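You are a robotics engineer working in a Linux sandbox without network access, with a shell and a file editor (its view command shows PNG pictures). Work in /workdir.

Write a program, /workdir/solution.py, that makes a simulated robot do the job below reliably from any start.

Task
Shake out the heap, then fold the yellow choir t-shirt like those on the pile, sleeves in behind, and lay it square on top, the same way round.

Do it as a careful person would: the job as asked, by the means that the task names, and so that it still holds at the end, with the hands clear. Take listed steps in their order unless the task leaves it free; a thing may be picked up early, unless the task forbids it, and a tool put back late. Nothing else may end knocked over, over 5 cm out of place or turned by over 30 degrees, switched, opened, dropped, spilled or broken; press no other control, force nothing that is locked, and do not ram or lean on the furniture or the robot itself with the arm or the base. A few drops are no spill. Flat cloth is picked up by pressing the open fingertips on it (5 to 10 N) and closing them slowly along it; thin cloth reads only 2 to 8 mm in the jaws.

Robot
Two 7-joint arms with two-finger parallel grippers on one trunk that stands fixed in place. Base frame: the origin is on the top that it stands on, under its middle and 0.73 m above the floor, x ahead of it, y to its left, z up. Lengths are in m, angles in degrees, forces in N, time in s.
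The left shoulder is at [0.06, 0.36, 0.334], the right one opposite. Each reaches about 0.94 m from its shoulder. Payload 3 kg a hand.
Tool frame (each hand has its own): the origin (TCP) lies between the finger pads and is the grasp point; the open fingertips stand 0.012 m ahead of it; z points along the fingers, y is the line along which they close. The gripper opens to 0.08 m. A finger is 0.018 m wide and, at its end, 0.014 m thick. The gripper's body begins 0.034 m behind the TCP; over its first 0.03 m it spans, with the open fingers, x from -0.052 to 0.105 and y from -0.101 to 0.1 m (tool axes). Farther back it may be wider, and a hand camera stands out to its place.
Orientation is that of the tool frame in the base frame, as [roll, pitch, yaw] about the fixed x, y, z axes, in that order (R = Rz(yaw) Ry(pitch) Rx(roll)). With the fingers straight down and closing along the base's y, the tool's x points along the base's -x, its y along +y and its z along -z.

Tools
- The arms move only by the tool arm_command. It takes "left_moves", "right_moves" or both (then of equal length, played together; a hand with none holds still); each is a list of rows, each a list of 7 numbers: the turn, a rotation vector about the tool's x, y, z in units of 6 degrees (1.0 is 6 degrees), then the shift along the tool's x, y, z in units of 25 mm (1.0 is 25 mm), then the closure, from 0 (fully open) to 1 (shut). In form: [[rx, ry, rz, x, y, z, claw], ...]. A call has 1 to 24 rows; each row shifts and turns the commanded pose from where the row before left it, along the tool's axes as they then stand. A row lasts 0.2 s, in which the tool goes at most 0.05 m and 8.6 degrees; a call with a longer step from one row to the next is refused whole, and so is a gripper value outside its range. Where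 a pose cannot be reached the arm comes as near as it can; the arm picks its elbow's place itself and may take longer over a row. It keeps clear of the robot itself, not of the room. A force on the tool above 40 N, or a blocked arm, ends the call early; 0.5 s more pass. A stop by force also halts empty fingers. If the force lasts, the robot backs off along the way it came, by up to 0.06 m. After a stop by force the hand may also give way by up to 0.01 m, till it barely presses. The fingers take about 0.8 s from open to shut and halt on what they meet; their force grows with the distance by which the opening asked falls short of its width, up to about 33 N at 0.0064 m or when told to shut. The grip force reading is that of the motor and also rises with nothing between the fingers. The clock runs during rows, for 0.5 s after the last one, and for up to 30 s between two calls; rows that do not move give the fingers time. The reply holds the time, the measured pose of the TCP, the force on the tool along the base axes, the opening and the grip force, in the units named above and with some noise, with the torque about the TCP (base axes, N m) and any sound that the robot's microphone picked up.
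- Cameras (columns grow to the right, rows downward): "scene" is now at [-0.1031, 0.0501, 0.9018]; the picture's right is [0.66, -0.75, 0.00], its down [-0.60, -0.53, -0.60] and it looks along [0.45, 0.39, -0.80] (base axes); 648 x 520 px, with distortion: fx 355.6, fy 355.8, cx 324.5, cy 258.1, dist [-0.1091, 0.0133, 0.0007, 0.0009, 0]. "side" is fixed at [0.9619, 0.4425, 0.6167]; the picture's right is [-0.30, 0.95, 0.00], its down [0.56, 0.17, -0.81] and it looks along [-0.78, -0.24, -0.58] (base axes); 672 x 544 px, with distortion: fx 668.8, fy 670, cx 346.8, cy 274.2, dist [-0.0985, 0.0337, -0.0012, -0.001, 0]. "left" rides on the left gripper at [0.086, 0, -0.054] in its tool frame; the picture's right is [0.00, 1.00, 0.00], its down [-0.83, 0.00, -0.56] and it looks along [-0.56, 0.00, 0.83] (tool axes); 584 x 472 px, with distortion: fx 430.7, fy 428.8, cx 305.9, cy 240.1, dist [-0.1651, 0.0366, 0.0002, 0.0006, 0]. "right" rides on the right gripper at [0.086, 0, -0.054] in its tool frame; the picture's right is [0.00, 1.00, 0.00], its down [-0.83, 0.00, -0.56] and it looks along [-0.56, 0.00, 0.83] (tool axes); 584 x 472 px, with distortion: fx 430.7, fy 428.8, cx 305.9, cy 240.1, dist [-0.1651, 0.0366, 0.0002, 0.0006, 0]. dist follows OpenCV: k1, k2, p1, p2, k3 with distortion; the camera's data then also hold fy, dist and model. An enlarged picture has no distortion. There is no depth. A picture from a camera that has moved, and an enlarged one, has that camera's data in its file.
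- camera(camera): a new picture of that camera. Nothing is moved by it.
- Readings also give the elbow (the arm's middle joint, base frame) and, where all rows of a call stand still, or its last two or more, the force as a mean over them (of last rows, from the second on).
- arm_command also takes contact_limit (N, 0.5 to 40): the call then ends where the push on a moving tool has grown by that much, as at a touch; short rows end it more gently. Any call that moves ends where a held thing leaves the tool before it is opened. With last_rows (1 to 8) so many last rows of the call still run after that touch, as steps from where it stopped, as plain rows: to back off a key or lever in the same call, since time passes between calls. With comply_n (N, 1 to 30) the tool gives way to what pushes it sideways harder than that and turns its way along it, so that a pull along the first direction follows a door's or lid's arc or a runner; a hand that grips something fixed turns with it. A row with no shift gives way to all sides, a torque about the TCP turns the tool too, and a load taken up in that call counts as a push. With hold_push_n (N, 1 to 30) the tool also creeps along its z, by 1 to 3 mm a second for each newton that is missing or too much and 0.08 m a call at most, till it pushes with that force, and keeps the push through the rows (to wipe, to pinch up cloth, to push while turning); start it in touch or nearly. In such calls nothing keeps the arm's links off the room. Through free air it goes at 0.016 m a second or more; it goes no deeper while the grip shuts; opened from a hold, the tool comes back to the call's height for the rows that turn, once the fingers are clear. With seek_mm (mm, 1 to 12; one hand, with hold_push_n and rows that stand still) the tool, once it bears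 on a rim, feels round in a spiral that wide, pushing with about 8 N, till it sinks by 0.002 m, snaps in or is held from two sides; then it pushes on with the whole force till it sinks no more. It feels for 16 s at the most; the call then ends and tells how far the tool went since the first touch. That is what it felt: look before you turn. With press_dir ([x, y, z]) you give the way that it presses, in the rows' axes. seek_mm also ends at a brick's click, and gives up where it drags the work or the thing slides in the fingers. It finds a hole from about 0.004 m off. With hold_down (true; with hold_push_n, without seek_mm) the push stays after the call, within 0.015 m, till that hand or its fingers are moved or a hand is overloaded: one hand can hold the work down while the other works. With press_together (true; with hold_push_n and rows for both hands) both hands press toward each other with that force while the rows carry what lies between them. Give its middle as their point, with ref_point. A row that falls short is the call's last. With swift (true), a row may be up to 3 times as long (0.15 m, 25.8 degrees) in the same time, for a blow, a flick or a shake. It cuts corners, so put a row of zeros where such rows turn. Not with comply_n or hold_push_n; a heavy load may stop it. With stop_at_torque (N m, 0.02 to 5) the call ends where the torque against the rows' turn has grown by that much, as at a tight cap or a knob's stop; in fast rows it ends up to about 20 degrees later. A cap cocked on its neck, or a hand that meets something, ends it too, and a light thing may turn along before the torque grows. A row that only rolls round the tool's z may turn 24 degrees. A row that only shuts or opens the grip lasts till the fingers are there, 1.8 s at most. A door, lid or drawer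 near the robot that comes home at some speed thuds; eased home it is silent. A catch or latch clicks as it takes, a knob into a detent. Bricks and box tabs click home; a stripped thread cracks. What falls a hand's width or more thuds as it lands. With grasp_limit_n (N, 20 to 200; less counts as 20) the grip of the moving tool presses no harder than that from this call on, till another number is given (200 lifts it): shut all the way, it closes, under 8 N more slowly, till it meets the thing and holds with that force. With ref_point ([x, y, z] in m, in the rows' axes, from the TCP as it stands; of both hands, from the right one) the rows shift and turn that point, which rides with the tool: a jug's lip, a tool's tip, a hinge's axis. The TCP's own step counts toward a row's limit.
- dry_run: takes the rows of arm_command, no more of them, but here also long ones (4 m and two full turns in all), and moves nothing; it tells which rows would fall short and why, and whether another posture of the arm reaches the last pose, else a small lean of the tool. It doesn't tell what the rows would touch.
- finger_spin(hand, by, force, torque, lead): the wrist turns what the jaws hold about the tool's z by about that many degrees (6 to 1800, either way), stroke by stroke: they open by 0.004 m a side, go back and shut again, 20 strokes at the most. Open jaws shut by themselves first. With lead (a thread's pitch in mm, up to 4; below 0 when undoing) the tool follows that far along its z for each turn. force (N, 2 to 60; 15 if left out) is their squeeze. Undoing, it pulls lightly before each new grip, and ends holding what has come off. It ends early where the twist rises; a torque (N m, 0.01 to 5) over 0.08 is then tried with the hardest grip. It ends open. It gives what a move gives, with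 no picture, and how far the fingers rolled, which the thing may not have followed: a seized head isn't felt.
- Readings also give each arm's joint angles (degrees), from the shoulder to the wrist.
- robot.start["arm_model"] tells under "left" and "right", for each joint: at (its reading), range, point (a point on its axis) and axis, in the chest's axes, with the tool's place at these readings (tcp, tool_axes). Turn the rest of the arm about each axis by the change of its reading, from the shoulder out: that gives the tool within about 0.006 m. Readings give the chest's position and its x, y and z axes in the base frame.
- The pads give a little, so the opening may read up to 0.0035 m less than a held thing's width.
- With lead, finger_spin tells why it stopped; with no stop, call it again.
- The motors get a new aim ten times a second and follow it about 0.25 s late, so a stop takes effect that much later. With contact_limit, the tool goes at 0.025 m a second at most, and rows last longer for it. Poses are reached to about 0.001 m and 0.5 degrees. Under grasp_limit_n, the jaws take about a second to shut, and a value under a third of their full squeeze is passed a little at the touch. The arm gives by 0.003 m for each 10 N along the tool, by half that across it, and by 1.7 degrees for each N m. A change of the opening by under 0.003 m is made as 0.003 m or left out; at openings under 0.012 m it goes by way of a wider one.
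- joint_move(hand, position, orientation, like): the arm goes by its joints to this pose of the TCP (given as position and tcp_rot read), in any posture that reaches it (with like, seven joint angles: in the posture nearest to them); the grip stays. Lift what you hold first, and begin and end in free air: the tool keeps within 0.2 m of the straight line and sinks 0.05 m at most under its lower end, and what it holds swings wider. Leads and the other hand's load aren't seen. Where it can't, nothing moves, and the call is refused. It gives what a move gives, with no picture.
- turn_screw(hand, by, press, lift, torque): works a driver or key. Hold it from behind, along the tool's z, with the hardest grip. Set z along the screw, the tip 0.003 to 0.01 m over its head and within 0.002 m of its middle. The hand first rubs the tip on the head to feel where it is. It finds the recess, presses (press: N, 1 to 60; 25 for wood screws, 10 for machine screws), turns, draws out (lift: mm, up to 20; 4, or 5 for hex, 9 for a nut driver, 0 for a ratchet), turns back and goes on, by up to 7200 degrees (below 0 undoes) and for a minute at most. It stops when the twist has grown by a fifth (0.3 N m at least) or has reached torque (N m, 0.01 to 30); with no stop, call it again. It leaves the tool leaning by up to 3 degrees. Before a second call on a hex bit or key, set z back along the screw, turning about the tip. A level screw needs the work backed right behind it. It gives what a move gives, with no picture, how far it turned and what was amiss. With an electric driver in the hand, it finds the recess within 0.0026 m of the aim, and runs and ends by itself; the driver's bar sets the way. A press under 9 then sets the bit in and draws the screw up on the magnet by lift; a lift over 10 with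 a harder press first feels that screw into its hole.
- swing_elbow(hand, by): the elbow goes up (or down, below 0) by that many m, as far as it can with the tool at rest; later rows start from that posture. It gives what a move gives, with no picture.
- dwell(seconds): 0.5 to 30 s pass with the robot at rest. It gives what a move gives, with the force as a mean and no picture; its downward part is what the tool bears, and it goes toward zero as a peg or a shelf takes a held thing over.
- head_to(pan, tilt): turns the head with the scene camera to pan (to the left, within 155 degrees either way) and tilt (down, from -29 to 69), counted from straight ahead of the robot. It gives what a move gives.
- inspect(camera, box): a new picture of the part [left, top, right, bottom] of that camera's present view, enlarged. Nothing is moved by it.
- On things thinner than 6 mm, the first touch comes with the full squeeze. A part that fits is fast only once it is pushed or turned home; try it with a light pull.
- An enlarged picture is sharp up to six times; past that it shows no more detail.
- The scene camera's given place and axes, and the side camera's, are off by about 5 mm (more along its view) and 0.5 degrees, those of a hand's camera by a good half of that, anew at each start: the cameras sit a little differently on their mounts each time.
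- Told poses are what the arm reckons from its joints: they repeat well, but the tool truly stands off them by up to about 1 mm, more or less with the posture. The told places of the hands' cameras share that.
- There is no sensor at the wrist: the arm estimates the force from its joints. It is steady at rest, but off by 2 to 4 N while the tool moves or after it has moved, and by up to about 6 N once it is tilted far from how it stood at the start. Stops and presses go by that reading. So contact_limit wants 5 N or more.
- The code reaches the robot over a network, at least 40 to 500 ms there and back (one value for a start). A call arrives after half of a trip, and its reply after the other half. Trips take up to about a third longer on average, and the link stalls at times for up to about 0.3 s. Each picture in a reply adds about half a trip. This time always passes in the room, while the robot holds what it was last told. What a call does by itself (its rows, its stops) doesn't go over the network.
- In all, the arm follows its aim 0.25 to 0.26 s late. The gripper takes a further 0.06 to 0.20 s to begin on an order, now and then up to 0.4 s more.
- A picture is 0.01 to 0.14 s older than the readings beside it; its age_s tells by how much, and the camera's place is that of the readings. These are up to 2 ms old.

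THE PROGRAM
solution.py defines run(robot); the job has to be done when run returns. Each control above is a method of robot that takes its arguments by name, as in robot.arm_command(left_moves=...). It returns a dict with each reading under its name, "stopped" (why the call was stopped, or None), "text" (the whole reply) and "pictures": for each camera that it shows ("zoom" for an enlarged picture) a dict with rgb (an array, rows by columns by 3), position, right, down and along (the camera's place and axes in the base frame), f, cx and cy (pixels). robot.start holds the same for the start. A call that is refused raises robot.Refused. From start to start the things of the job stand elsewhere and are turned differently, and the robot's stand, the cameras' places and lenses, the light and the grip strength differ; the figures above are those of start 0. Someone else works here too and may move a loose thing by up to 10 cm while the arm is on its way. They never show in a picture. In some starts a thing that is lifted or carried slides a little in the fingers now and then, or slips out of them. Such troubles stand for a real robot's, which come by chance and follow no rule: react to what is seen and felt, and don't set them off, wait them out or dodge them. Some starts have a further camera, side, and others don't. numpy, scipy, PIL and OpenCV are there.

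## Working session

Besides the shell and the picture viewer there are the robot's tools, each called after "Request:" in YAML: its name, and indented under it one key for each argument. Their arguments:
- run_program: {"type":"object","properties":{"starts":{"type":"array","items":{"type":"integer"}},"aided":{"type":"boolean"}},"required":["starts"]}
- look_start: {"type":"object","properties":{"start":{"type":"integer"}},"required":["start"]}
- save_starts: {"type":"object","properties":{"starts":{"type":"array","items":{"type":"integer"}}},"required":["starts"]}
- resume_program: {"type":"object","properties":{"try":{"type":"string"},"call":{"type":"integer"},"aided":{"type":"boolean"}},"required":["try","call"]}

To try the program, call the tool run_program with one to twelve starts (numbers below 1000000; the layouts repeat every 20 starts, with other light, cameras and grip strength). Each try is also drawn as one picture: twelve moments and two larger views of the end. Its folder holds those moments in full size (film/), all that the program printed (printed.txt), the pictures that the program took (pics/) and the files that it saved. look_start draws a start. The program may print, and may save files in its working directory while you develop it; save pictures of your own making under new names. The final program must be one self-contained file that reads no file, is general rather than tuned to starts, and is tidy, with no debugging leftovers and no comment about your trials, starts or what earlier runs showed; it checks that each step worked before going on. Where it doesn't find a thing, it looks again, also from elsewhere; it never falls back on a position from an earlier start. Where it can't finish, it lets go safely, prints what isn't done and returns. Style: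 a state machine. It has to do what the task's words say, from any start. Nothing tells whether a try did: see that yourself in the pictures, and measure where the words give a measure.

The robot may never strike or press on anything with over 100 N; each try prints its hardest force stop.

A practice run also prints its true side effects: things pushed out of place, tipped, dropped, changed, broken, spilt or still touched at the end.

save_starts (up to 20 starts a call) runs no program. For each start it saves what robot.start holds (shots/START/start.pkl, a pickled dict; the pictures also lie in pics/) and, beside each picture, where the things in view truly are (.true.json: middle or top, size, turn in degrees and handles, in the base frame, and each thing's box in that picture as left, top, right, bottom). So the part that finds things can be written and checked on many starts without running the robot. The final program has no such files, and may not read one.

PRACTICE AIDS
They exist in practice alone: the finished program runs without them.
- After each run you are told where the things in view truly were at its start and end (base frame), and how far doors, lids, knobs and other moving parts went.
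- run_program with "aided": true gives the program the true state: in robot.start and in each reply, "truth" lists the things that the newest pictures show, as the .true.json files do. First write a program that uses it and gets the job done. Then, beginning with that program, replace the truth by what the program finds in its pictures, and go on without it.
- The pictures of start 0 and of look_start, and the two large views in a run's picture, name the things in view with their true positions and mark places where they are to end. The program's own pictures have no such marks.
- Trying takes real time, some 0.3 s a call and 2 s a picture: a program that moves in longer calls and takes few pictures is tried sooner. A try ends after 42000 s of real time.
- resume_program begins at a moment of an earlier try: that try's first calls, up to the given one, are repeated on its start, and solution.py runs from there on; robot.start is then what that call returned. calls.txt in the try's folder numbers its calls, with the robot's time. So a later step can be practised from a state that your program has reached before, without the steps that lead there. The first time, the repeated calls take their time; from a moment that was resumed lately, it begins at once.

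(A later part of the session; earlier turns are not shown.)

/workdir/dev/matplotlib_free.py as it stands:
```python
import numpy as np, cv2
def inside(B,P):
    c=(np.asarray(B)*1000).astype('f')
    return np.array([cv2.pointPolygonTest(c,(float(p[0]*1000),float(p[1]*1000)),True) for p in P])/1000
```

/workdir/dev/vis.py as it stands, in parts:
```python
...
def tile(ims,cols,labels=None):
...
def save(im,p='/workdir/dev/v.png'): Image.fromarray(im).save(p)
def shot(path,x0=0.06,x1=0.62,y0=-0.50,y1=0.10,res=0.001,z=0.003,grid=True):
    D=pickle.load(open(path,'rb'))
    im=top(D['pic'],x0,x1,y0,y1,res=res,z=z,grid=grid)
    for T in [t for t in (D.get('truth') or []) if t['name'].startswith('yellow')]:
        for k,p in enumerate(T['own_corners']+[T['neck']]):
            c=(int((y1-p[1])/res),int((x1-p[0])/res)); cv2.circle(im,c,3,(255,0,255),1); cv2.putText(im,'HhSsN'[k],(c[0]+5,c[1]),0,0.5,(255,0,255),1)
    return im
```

```bash
cd /workdir; cat dev/cloth.py | head -150; cat dev/render.py
```

```text
import numpy as np, cv2
from jit import *
from scipy.spatial import Delaunay
from matplotlib_free import inside
L=0.42
HALF=np.array([(0.051,0.0),(0.135,0.045),(0.247,0.11),(0.203,0.194),(0.160,0.178),(0.156,L)])
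def seg(a,b,h):
    n=max(1,int(round(np.linalg.norm(np.subtract(b,a))/h))); return [tuple(np.round(np.array(a)+(np.array(b)-a)*k/n,6)) for k in range(n)]
def neck(depth,h):
    n=6 if depth<0.03 else 8
    t=np.linspace(0,np.pi,n+1)[:-1]
    return [(round(-0.051*np.cos(a),6),round(depth*np.sin(a),6)) for a in t] if depth>0.03 else [(round(u,6),round(depth*(1-(u/0.051)**2),6)) for u in np.linspace(-0.051,0.051,n+1)[:-1]]
def build(h=0.02):
    UV=[];side=[];T=[];TS=[];key={}
    M=HALF*[-1,1]; ring=[*HALF,*M[::-1]]
    opened={2,5,8}
    for sd in (0,1):
        B=[];S=[]
        for k in range(len(ring)-1):
            p=seg(ring[k],ring[k+1],h); B+=p; S+=[True]+[k not in opened]*(len(p)-1)
        p=neck(0.058 if sd==0 else 0.016,h); B+=p; S+=[True]+[False]*(len(p)-1)
        B=np.array(B); rng=np.random.default_rng(sd)
        g=np.array([((a+0.5*(b%2)+0.25*sd)*h,(b+0.45*sd)*h*0.866) for a in range(-20,20) for b in range(40)]); g+=rng.normal(size=g.shape)*h*0.07
        g=g[inside(B,g)>0.62*h]; P=np.vstack([B,g]); ids=[]
        for k,p in enumerate(P):
            sh=k<len(B) and S[k]; kk=tuple(np.round(p,5))
            if sh and kk in key: ids.append(key[kk]); continue
            if sh: key[kk]=len(UV)
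            ids.append(len(UV)); UV.append(p); side.append(2 if sh else sd)
        t=Delaunay(P).simplices; t=t[inside(B,P[t].mean(1))>1e-4]
        e1,e2=P[t[:,1]]-P[t[:,0]],P[t[:,2]]-P[t[:,0]]; a=e1[:,0]*e2[:,1]-e1[:,1]*e2[:,0]
        t=np.where(((a>0)==(sd==1))[:,None],t,t[:,::-1]); t=np.array(ids)[t]; T+=list(t); TS+=[sd]*len(t)
    return np.array(UV),np.array(side),np.array(T,np.int32),np.array(TS)
INSIDE=-1; NG=32768; CELL=0.025; MC=10
@jit
def detect(X:vp,V:vp,T:ip,UV:vp,n:i,nt:i,head:ip,nxt:ip,CI:ip,CF:vp,mem:ip,old:ip,cap:i,h:f,tau:f):
    for k in range(n):
        p=X[k]*(1/CELL)
        c=(ifloor(p.x)&31)|(ifloor(p.y)&31)<<5|(ifloor(p.z)&31)<<10
        nxt[k]=head[c]
        head[c]=k
        for j in range(MC):
            old[k*MC+j]=mem[k*MC+j]
        mem[k*MC]=0
    m=0
    for t in range(nt):
        a=T[t*3]
        b=T[t*3+1]
        c=T[t*3+2]
        A=X[a]
        e1=X[b]-A
        e2=X[c]-A
        lo=min(A,X[b],X[c])-0.009
        hi=max(A,X[b],X[c])+0.009
        N=cross(e1,e2)
        nn=1/(dot(N,N)+1e-16)
        g1=cross(e2,N)*nn
        g2=cross(N,e1)*nn
        N=N*sqrt(nn)
        l=lo*(1/CELL)
        u=hi*(1/CELL)
        for ix in range(ifloor(l.x),ifloor(u.x)+1):
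            for iy in range(ifloor(l.y),ifloor(u.y)+1):
                for iz in range(ifloor(l.z),ifloor(u.z)+1):
                    q=head[(ix&31)|(iy&31)<<5|(iz&31)<<10]
                    while q>=0:
                        k=q
                        q=nxt[q]
                        if anyneg(min(X[k]-lo,hi-X[k])) or k==a or k==b or k==c: continue
                        r=X[k]-A
                        b1=dot(r,g1)
                        b2=dot(r,g2)
                        b0=1-b1-b2
                        if min(b0,b1,b2)<-0.09: continue
                        d=dot(r,N)
                        vn=dot(V[k]-V[a]*b0-V[b]*b1-V[c]*b2,N)
                        if abs(d)>h+0.0012+abs(vn)*tau*1.3: continue
                        s=1
                        if d<0: s=-1
                        for j in range(old[k*MC]):
                            o=old[k*MC+1+j]
                            so=(o&1)*2-1
                            o=o>>1
                            if o==t:
                                if abs(d)<h*1.3: s=so
                                break
                            if abs(d)<h*0.6:
                                hit=0
                                for z in range(3):
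                                    w=T[o*3+z]
                                    if w==a or w==b or w==c: hit+=1
                                if hit==2: s=so
                        if m<cap:
                            duv=UV[k]-UV[a]*b0-UV[b]*b1-UV[c]*b2
                            far=sqrt(duv.x*duv.x+duv.y*duv.y)
                            hh=h*min(1.0,0.45+far*15)
                            if far<0.012 and abs(UV[k].z+UV[a].z+UV[b].z+UV[c].z)<abs(UV[a].z+UV[b].z+UV[c].z): s=INSIDE
                            CI[m*4]=k
                            CI[m*4+1]=a
                            CI[m*4+2]=b
                            CI[m*4+3]=c
                            CF[m*2]=N*s
                            CF[m*2+1]=vec(b0,b1,b2,hh)
                            m+=1
                            j=mem[k*MC]
                            if j<MC-1:
                                mem[k*MC+1+j]=t*2+((s+1)>>1)
                                mem[k*MC]=j+1
    for k in range(n):
        p=X[k]*(1/CELL)
        head[(ifloor(p.x)&31)|(ifloor(p.y)&31)<<5|(ifloor(p.z)&31)<<10]=-1
    return m
@jit
def advance(X:vp,V:vp,P:vp,W:fp,D:vp,Nn:vp,T:ip,E:ip,EL:fp,B:ip,BC:vp,CI:ip,CF:vp,OB:vp,OI:ip,n:i,nt:i,ne:i,nb:i,m:i,no:i,steps:i,dt:f,mu:f,drag:f,damp:f,visc:f,soft:f):
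    tau=dt*steps
    for k in range(n): Nn[k]=0.0
    for t in range(nt):
        a=T[t*3]
        b=T[t*3+1]
        c=T[t*3+2]
        N=cross(X[b]-X[a],X[c]-X[a])
        if t*2>nt: N=-N
        Nn[a]+=N
        Nn[b]+=N
        Nn[c]+=N
    for e in range(ne):
        a=E[e*2]
        b=E[e*2+1]
        d=X[b]-X[a]
        r=V[b]-V[a]
        r=(d*(dot(r,d)/(dot(d,d)+1e-10)*0.15)+r*(visc*tau))
        V[a]+=r
        V[b]-=r
    q=0
    for k in range(n):
        N=Nn[k]*rsqrt(dot(Nn[k],Nn[k])+1e-18)
        vn=dot(V[k],N)
        V[k]=V[k]*(1-damp*tau)-N*(vn*min(0.5,drag*abs(vn)*tau))
        for o in range(no):
            r=X[k]-OB[o*6]
            l=abs(vec(dot(r,OB[o*6+1]),dot(r,OB[o*6+2]),dot(r,OB[o*6+3])))-OB[o*6+4]
            if max(l.x,l.y,l.z)<OB[o*6+4].w+0.012:
                OI[q*2]=k
                OI[q*2+1]=o*6
                q+=1
    for s in range(steps):
        if (s&3)==0:
            for e in range(nb):
                a=B[e*4]
                b=B[e*4+1]
import numpy as np, cv2
from cloth import *
from vis import project
TR=0.0006; TU0=-0.27; TW=int(0.54/TR); TH=int(0.44/TR)
def px(P): return np.round((np.asarray(P)-[TU0,-0.01])/TR*8).astype(np.int32)
def texture(rng):
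    out=[]
    for sd in (0,1):
        n=cv2.GaussianBlur(rng.normal(size=(TH,TW)).astype('f'),(0,0),1.8); n/=n.std()
        k=np.zeros((TH,TW),np.uint8); band=k.copy()
        def line(P,w=2,im=k,c=255):
            for m in (1,-1): cv2.polylines(im,[px(np.array(P)*[m,1])],False,c,w,cv2.LINE_AA,3)
        t=np.linspace(0,1,20)[:,None]; arm=(1-t)**2*[0.135,0.045]+2*t*(1-t)*[0.118,0.13]+t**2*[0.160,0.178]
        for o in (0,0.006): line(arm-[o,0],3)
        line([[0,L-0.014],[0.16,L-0.014]],3); line([[0,L-0.006],[0.16,L-0.006]],20,band)
        d=np.array([-0.887,-0.462])
        line(HALF[2:4]+d*0.013,3); line(HALF[2:4]+d*0.006,20,band)
        a=np.linspace(0,np.pi/2+0.4,20)
        for o in (0.009,0.014):
            line(np.stack([(0.051+o)*np.sin(a),(0.058+o)*np.cos(a)],1) if sd==0 else np.stack([(0.051+o)*np.sin(a),(0.016+o)*np.cos(a)+0.008*np.sin(a)**4],1),3)
        im=np.array([0.74,0.60,0.19],'f')*((1+0.045*n)*(1-0.27*cv2.GaussianBlur(k,(0,0),1)/255)*(1+0.04*band/255))[...,None]
        if sd==0:
            def paint(m,c,al=0.9):
                m=cv2.GaussianBlur(m,(0,0),1.5)[...,None]/255*al; im[:]=im*(1-m)+m*np.array(c)
            for txt,v,hw in (('MONDAY',0.09,0.055),('CHOIR',0.187,0.047)):
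                (w,h),_=cv2.getTextSize(txt,0,2,7); m=np.zeros((h+8,w),np.uint8); cv2.putText(m,txt,(0,h+2),0,2,255,7)
                M=np.zeros((TH,TW),np.uint8); (a,b),(c,d)=px([[-hw,v-0.011],[hw,v+0.011]])//8; M[b:d,a:c]=cv2.resize(m,(c-a,d-b)); paint(M,(0.33,0.29,0.25))
            M=np.zeros((TH,TW),np.uint8)
            for j in range(5): line([[0,0.116+0.0105*j],[0.062,0.116+0.0105*j]],3,M)
            paint(M,(0.33,0.29,0.25),0.35); M=M*0
            for u,v in ((-0.036,0.158),(0,0.148),(0.034,0.152)):
                cv2.circle(M,tuple(px([u,v]).tolist()),int(0.0065/TR*8),255,-1,8,3); cv2.polylines(M,[px([[u+0.005,v],[u+0.005,v-0.033]])],False,255,5,8,3)
            paint(M,(0.66,0.2,0.08))
        out.append(im.astype('f'))
    return np.vstack(out)
def gridmesh(o,a,b,n,m):
    I,J=np.meshgrid(np.arange(n+1),np.arange(m+1),indexing='ij'); V=np.array(o)+I.reshape(-1,1)/n*np.array(a)+J.reshape(-1,1)/m*np.array(b)
    k=(I*(m+1)+J)[:-1,:-1].ravel(); return V,np.vstack([np.stack([k,k+m+1,k+1],1),np.stack([k+1,k+m+1,k+m+2],1)])
def boxmesh(c,half,R=np.eye(3)):
    S=np.array([[x,y,z] for x in(-1,1) for y in(-1,1) for z in(-1,1)]); Q=[(0,1,3,2),(4,6,7,5),(0,4,5,1),(2,3,7,6),(0,2,6,4),(1,5,7,3)]
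    V=(S*half)@R.T+c; V=V[np.array(Q).ravel()]; return V,np.array([t for q in range(6) for t in((4*q,4*q+1,4*q+2),(4*q,4*q+2,4*q+3))])
_,CT=gridmesh([0,0,0],[1,0,0],[0,1,0],9,12)
def capsule(a,b,r):
    a,b=np.array(a,float),np.array(b,float); z=b-a+1e-6; z/=np.linalg.norm(z); x=np.cross(z,[0.3,0.5,0.81]); x/=np.linalg.norm(x); y=np.cross(z,x)
    th=np.r_[np.linspace(-np.pi/2,0,5),np.linspace(0,np.pi/2,5)]; ph=np.linspace(0,2*np.pi,13)
    V=np.where((np.arange(10)<5)[:,None,None],a,b)+r*(np.sin(th)[:,None,None]*z+np.cos(th)[:,None,None]*(np.cos(ph)[:,None]*x+np.sin(ph)[:,None]*y))
    return V.reshape(-1,3),CT
def vnorm(V,T):
    N=np.cross(V[T[:,1]]-V[T[:,0]],V[T[:,2]]-V[T[:,0]]); out=np.zeros_like(V)
    for j in range(3): np.add.at(out,T[:,j],N)
    return out/(np.linalg.norm(out,axis=1)[:,None]+1e-12)
def clothmesh(c):
    V=[];T=[];U=[];n=0
    for sd in (0,1):
        V.append(c.X[:,:3].astype(float)); T.append(c.T[c.TS==sd]+n); U.append((c.UV-[TU0,-0.01])/TR+[0,TH*sd]); n+=c.n
    return np.vstack(V),np.vstack(T),np.vstack(U)
def render(cam,w,h,items,tex,rng,gain=1.0):
    """items: (V,T,colour or uv array, casts)"""
    V=[];T=[];A=[];n=0;cast=[]
    for v,t,c,k in items:
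        a=np.zeros((len(v),8),'f'); a[:,:3]=vnorm(v,t)
        if np.ndim(c)==2: a[:,6:]=c; a[:,3:6]=-1
        else: a[:,3:6]=c
        V.append(v); T.append(t+n); A.append(a); n+=len(v); cast.append(np.full(len(t),k))
    V=np.vstack(V); T=np.ascontiguousarray(np.vstack(T),np.int32); A=np.vstack(A); cast=np.concatenate(cast)
    z=(V-cam['position'])@cam['along']; lat=np.linalg.norm(np.cross(V-cam['position'],cam['along']),axis=1)
    ok=(z>0.012)&(lat<(1.5 if cam.get('dist') is not None else 5)*z)
    with np.errstate(all='ignore'): uv=np.nan_to_num(project(cam,V)).clip(-1e4,1e4)
    Z,ID,Bc=rast(uv,np.where(ok,1/np.maximum(z,1e-3),-1),T,w,h)
    im=np.empty((h,w,3),'f'); im[:]=(0.27,0.17,0.11); m=ID>=0; t=T[ID[m]]; b=Bc[m]
    AP=np.hstack([A,V]).astype('f'); a=AP[t[:,0]]*b[:,:1]+AP[t[:,1]]*b[:,1:2]+AP[t[:,2]]*b[:,2:3]
    N,col,P=a[:,:3],a[:,3:6],a[:,8:]; N/=np.linalg.norm(N,axis=1)[:,None]+1e-9; N*=np.sign(((cam['position']-P)*N).sum(1))[:,None].astype('f')
    k=col[:,0]<0
    if k.any():
        U=np.zeros((h,w,2),'f'); U[m]=a[:,6:8]; col[k]=cv2.remap(tex,U[...,0],U[...,1],cv2.INTER_LINEAR)[m][k]
    lit=np.full(len(P),0.10,'f'); TC=np.ascontiguousarray(T[cast]); res=0.002
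    for az,el in [(0,85),(20,55),(110,50),(200,58),(290,52)]:
        d=np.array([np.cos(np.radians(az))*np.cos(np.radians(el)),np.sin(np.radians(az))*np.cos(np.radians(el)),np.sin(np.radians(el))]); y=np.cross(d,[1,0,0.]); y/=np.linalg.norm(y); M=np.array([np.cross(y,d),y,d]).astype('f')
        q=(V-[0.35,0.05,0])@M.T; S,_,_=rast(q[:,:2]/res+[200,350],q[:,2]+2,TC,400,700)
        q=(P+N*0.002-np.array([0.35,0.05,0],'f'))@M.T; s=S[(q[:,1]/res+350.5).astype(int).clip(0,699),(q[:,0]/res+200.5).astype(int).clip(0,399)]
        lit+=0.21*np.maximum(N@M[2],0)*np.clip(1-(s-q[:,2]-2.001)/0.003,0,1)
    im[m]=col*(lit**0.62)[:,None]
    im=cv2.GaussianBlur(im,(0,0),0.7)*255*gain+rng.normal(size=(h,w,3)).astype('f')*2
    return im.clip(0,255).astype(np.uint8)
```

```bash
cd /workdir; cat > /tmp/a.py <<'E'
import sys; sys.path.insert(0,'/workdir/dev')
from vis import *
fs=['005_start0/l0','005_start0/d1','005_start0/f1','005_start0/f2','005_start0/f4','005_start0/f6','005_start1/l0','005_start1/d1','005_start2/l0','005_start2/d1','005_start2/f1','005_start8/l0']
save(tile([shot(f'runs/{f}.pkl',x0=0.05,x1=0.62,y0=-0.56,y1=0.2,res=0.0016) for f in fs],4,fs))
E
python3 /tmp/a.py; cat runs/005_start0/log.txt | cut -c1-260
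```

```text
{'open': 0.03, 'z': 0.013, 'n': 4, 'pin': False, 'inn': 0.008}
[g1 touch] t=8.5 real=73 stop=None | l p=[0.4326, 0.3777, 0.0195] F=[1.2, -0.5, 1.6] gap=0.0502 ex=0.2419 | r p=[0.47, -0.4202, 0.2498] F=[1.9, 0.4, 0.6] gap=0.0551 ex=0.046
[g1 shut] t=12.4 real=255 stop=None | l p=[0.4334, 0.3799, 0.0163] F=[0.9, -2.5, 7.3] gap=0.0038 ex=0.246 | r p=[0.47, -0.4201, 0.2498] F=[2.1, 0.5, 0.6] gap=0.0551 ex=0.046
[shaken] t=18.8 real=483 stop=None | l p=[0.3988, -0.1971, 0.6604] F=[2.8, 0.5, -0.2] gap=0.0038 ex=0.1329 | r p=[0.4701, -0.4201, 0.2499] F=[0.2, -0.3, 0.9] gap=0.0551 ex=0.046
h0 own [[0.443, -0.177, 0.184], [0.413, -0.22, 0.344], [0.4, -0.219, 0.659], [0.415, -0.143, 0.23]] neck [0.473, -0.196, 0.471] open 0.1
hang 0.476 0
[laid] t=22.9 real=627 stop=None | l p=[0.3987, 0.0736, 0.2126] F=[0.4, -0.8, 1.7] gap=0.0038 ex=0.0871 | r p=[0.47, -0.4201, 0.2499] F=[1.3, 1.2, -0.4] gap=0.0551 ex=0.046
l0 own [[0.479, -0.239, 0.002], [0.415, -0.118, 0.028], [0.399, 0.054, 0.202], [0.423, -0.182, 0.001]] neck [0.487, 0.056, 0.04] open 0.32
[g2 touch] t=26.4 real=804 stop=None | l p=[0.399, 0.073, 0.213] F=[0.5, -0.4, -0.7] gap=0.0038 ex=0.0871 | r p=[0.4757, -0.2316, 0.0162] F=[-1.9, 0.7, 7.4] gap=0.0297 ex=0.2531
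[g2 shut] t=33.8 real=1072 stop=None | l p=[0.3989, 0.0729, 0.2129] F=[0.6, -0.6, -0.6] gap=0.0038 ex=0.0871 | r p=[0.4746, -0.2319, 0.0164] F=[0.4, 2.5, 9.4] gap=0.0073 ex=0.252
[g2 up] t=35.8 real=1116 stop=None | l p=[0.3989, 0.0729, 0.2129] F=[0.9, -0.8, -0.6] gap=0.0038 ex=0.0871 | r p=[0.4725, -0.2331, 0.0633] F=[0.7, 0.3, -0.9] gap=0.0038 ex=0.212
[diag] t=38.9 real=1182 stop=None | l p=[0.5995, 0.051, 0.4192] F=[0.7, -2.7, 0.1] gap=0.0038 ex=0.172 | r p=[0.6004, -0.3903, 0.4202] F=[-0.3, 4.2, 0.7] gap=0.0038 ex=0.122
d0 own [[0.601, -0.391, 0.411], [0.579, -0.184, 0.241], [0.599, 0.032, 0.409], [0.603, -0.241, 0.129]] neck [0.639, -0.012, 0.241] open 0.18
[dragged] t=48.8 real=1386 stop=None | l p=[0.2989, 0.1206, 0.1991] F=[0.7, -0.3, 0.0] gap=0.0483 ex=0.0159 | r p=[0.3596, -0.4312, 0.0716] F=[-0.7, 0.5, -0.6] gap=0.0038 ex=0.1468
d1 own [[0.361, -0.431, 0.062], [0.429, -0.202, 0.002], [0.169, -0.04, 0.018], [0.557, -0.223, 0.002]] neck [0.393, -0.032, 0.002] open 0.58
sleeve 3
[g3 touch] t=52.8 real=1458 stop=None | l p=[0.5189, -0.2198, 0.0151] F=[1.1, -0.9, 6.4] gap=0.0305 ex=0.265 | r p=[0.3599, -0.4309, 0.071] F=[0.8, 0.5, 1.4] gap=0.0038 ex=0.148
[g3 shut] t=55.6 real=1512 stop=None | l p=[0.5189, -0.2215, 0.015] F=[0.9, 0.5, 4.2] gap=0.0019 ex=0.265 | r p=[0.3599, -0.4309, 0.071] F=[0.9, 0.7, 1.5] gap=0.0038 ex=0.148
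[g3 up] t=57.2 real=1542 stop=None | l p=[0.5188, -0.2217, 0.0624] F=[0.7, 0.2, -0.3] gap=0.0019 ex=0.2592 | r p=[0.3599, -0.4309, 0.071] F=[0.7, 0.4, 1.5] gap=0.0038 ex=0.148
[a up] t=60.6 real=1601 stop=None | l p=[0.5745, -0.0371, 0.4789] F=[1.7, -0.7, -0.4] gap=0.0019 ex=0.1619 | r p=[0.6468, -0.3045, 0.4006] F=[-1.9, 2.8, 1.2] gap=0.0038 ex=0.1701
ah own [[0.647, -0.305, 0.391], [0.635, -0.314, 0.125], [0.56, -0.052, 0.029], [0.59, -0.054, 0.46]] neck [0.535, -0.009, 0.25] open 0.16
[a dragged] t=67.9 real=1723 stop=None | l p=[0.1614, -0.1436, 0.0758] F=[1.5, -2.5, 1.1] gap=0.0019 ex=0.1133 | r p=[0.2983, -0.3981, 0.0409] F=[-1.1, 0.6, 1.1] gap=0.0038 ex=0.166
[flat1] t=72.8 real=1767 stop=None | l p=[0.3993, 0.2206, 0.2481] F=[-0.8, -0.6, -0.6] gap=0.0437 ex=0.0259 | r p=[0.4199, -0.5809, 0.2008] F=[-0.7, 2.4, -1.0] gap=0.0437 ex=0.0149
f1 own [[0.257, -0.405, 0.018], [0.527, -0.386, 0.008], [0.565, -0.061, -0.02], [0.168, -0.168, 0.007]] neck [0.351, -0.069, 0.002] open 0.8
f1z own [[0.257, -0.405, 0.018], [0.527, -0.386, 0.008], [0.565, -0.061, -0.02], [0.168, -0.168, 0.007]] neck [0.351, -0.069, 0.002] open 0.8
[g4 touch] t=77.2 real=1787 stop=None | l p=[0.5242, -0.086, 0.0151] F=[-0.2, -1.0, 4.7] gap=0.0297 ex=0.241 | r p=[0.5178, -0.375, 0.0154] F=[-0.4, 0.4, 1.7] gap=0.0302 ex=0.254
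[g4 shut] t=79.8 real=1835 stop=None | l p=[0.5246, -0.0874, 0.0153] F=[0.5, 1.6, 8.0] gap=0.0019 ex=0.24 | r p=[0.5189, -0.3772, 0.0149] F=[-1.1, 2.5, 6.5] gap=0.0024 ex=0.254
[g4 up] t=82.5 real=1884 stop=None | l p=[0.5235, -0.0871, 0.0618] F=[1.8, -1.0, -0.1] gap=0.0019 ex=0.228 | r p=[0.5178, -0.3779, 0.0621] F=[0.4, 0.0, -0.2] gap=0.0024 ex=0.2201
[b up] t=86.0 real=1939 stop=None | l p=[0.5736, -0.0376, 0.4783] F=[0.9, 0.3, 0.1] gap=0.0019 ex=0.155 | r p=[0.646, -0.3051, 0.4008] F=[-2.1, 0.7, 1.1] gap=0.0024 ex=0.167
bh own [[0.643, -0.288, 0.105], [0.649, -0.316, 0.39], [0.608, -0.055, 0.433], [0.547, -0.078, 0.053]] neck [0.569, 0.04, 0.266] open 0.14
[b dragged] t=93.9 real=2078 stop=None | l p=[0.1602, -0.1434, 0.076] F=[1.6, -0.6, 0.8] gap=0.0019 ex=0.0769 | r p=[0.2987, -0.3966, 0.0408] F=[1.0, 0.9, 0.7] gap=0.0024 ex=0.171
f2 own [[0.552, -0.327, 0.011], [0.299, -0.408, 0.03], [0.206, -0.156, 0.04], [0.537, -0.033, 0.001]] neck [0.286, -0.004, 0.002] open 0.82
[fold1] t=98.4 real=2185 stop=None | l p=[0.3685, -0.0881, 0.0218] F=[1.5, 0.7, -0.3] gap=0.0019 ex=0.166 | r p=[0.3672, -0.3787, 0.0231] F=[-1.6, 0.4, 1.1] gap=0.0024 ex=0.2129
f3 own [[0.553, -0.327, 0.011], [0.37, -0.39, 0.013], [0.383, -0.079, 0.005], [0.537, -0.033, 0.001]] neck [0.286, -0.003, 0.002] open 0.64
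f4 own [[0.553, -0.327, 0.011], [0.367, -0.393, 0.011], [0.384, -0.079, 0.005], [0.537, -0.033, 0.001]] neck [0.286, -0.003, 0.002] open 0.66
f4z own [[0.553, -0.327, 0.011], [0.367, -0.393, 0.011], [0.384, -0.079, 0.005], [0.537, -0.033, 0.001]] neck [0.286, -0.003, 0.002] open 0.66
[g5 touch] t=108.2 real=2285 stop=None | l p=[0.5236, -0.0604, 0.0143] F=[0.6, -0.7, 4.5] gap=0.0294 ex=0.2238 | r p=[0.527, -0.3264, 0.0152] F=[-0.9, -0.3, 3.2] gap=0.0297 ex=0.2552
[g5 shut] t=110.5 real=2327 stop=None | l p=[0.5247, -0.0624, 0.0144] F=[-0.5, 1.9, 6.9] gap=0.0024 ex=0.2251 | r p=[0.5283, -0.3283, 0.0152] F=[-0.9, 1.9, 5.6] gap=0.0035 ex=0.2561
far 0.191 0.155 0.075 0.396
   short left [0.347, -0.146, 0.022] [0.444, -0.097, 0.108] 0.374 ['left hand out of reach, approached as far as the arm can: row 6 (row 6: the arm would meet the other arm; short by 0.012 m and 0.0 degrees)']
   short right [0.558, -0.311, 0.022] [0.543, -0.32, 0.014] 0.332 ['left hand out of reach, approached as far as the arm can: row 6 (row 6: the arm would meet the other arm; short by 0.012 m and 0.0 degrees)']
[fold2] t=113.4 real=2388 stop=None | l p=[0.4435, -0.0974, 0.1082] F=[2.3, 0.3, -0.1] gap=0.0024 ex=0.1669 | r p=[0.5429, -0.3204, 0.0145] F=[-4.1, -2.2, 17.0] gap=0.0035 ex=0.2621
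f5 own [[0.556, -0.334, -0.006], [0.404, -0.391, 0.011], [0.395, -0.077, 0.005], [0.452, -0.082, 0.082]] neck [0.298, 0.002, 0.002] open 0.57
   short left [0.4, 0.22, 0.25] [0.498, 0.268, 0.334] 0.332 []
   short right [0.42, -0.58, 0.2] [0.405, -0.588, 0.186] 0.347 []
f6 own [[0.564, -0.329, -0.016], [0.404, -0.391, 0.011], [0.395, -0.077, 0.005], [0.486, -0.075, 0.011]] neck [0.298, 0.002, 0.002] open 0.61
f6z own [[0.564, -0.329, -0.016], [0.404, -0.391, 0.011], [0.395, -0.077, 0.005], [0.486, -0.075, 0.011]] neck [0.298, 0.002, 0.002] open 0.61
[end] t=119.5 real=2460 stop=None | l p=[0.4984, 0.2685, 0.334] F=[1.2, -0.2, 0.4] gap=0.0437 ex=0.0649 | r p=[0.4054, -0.5881, 0.1859] F=[0.5, 1.2, 0.4] gap=0.0435 ex=0.0301
```

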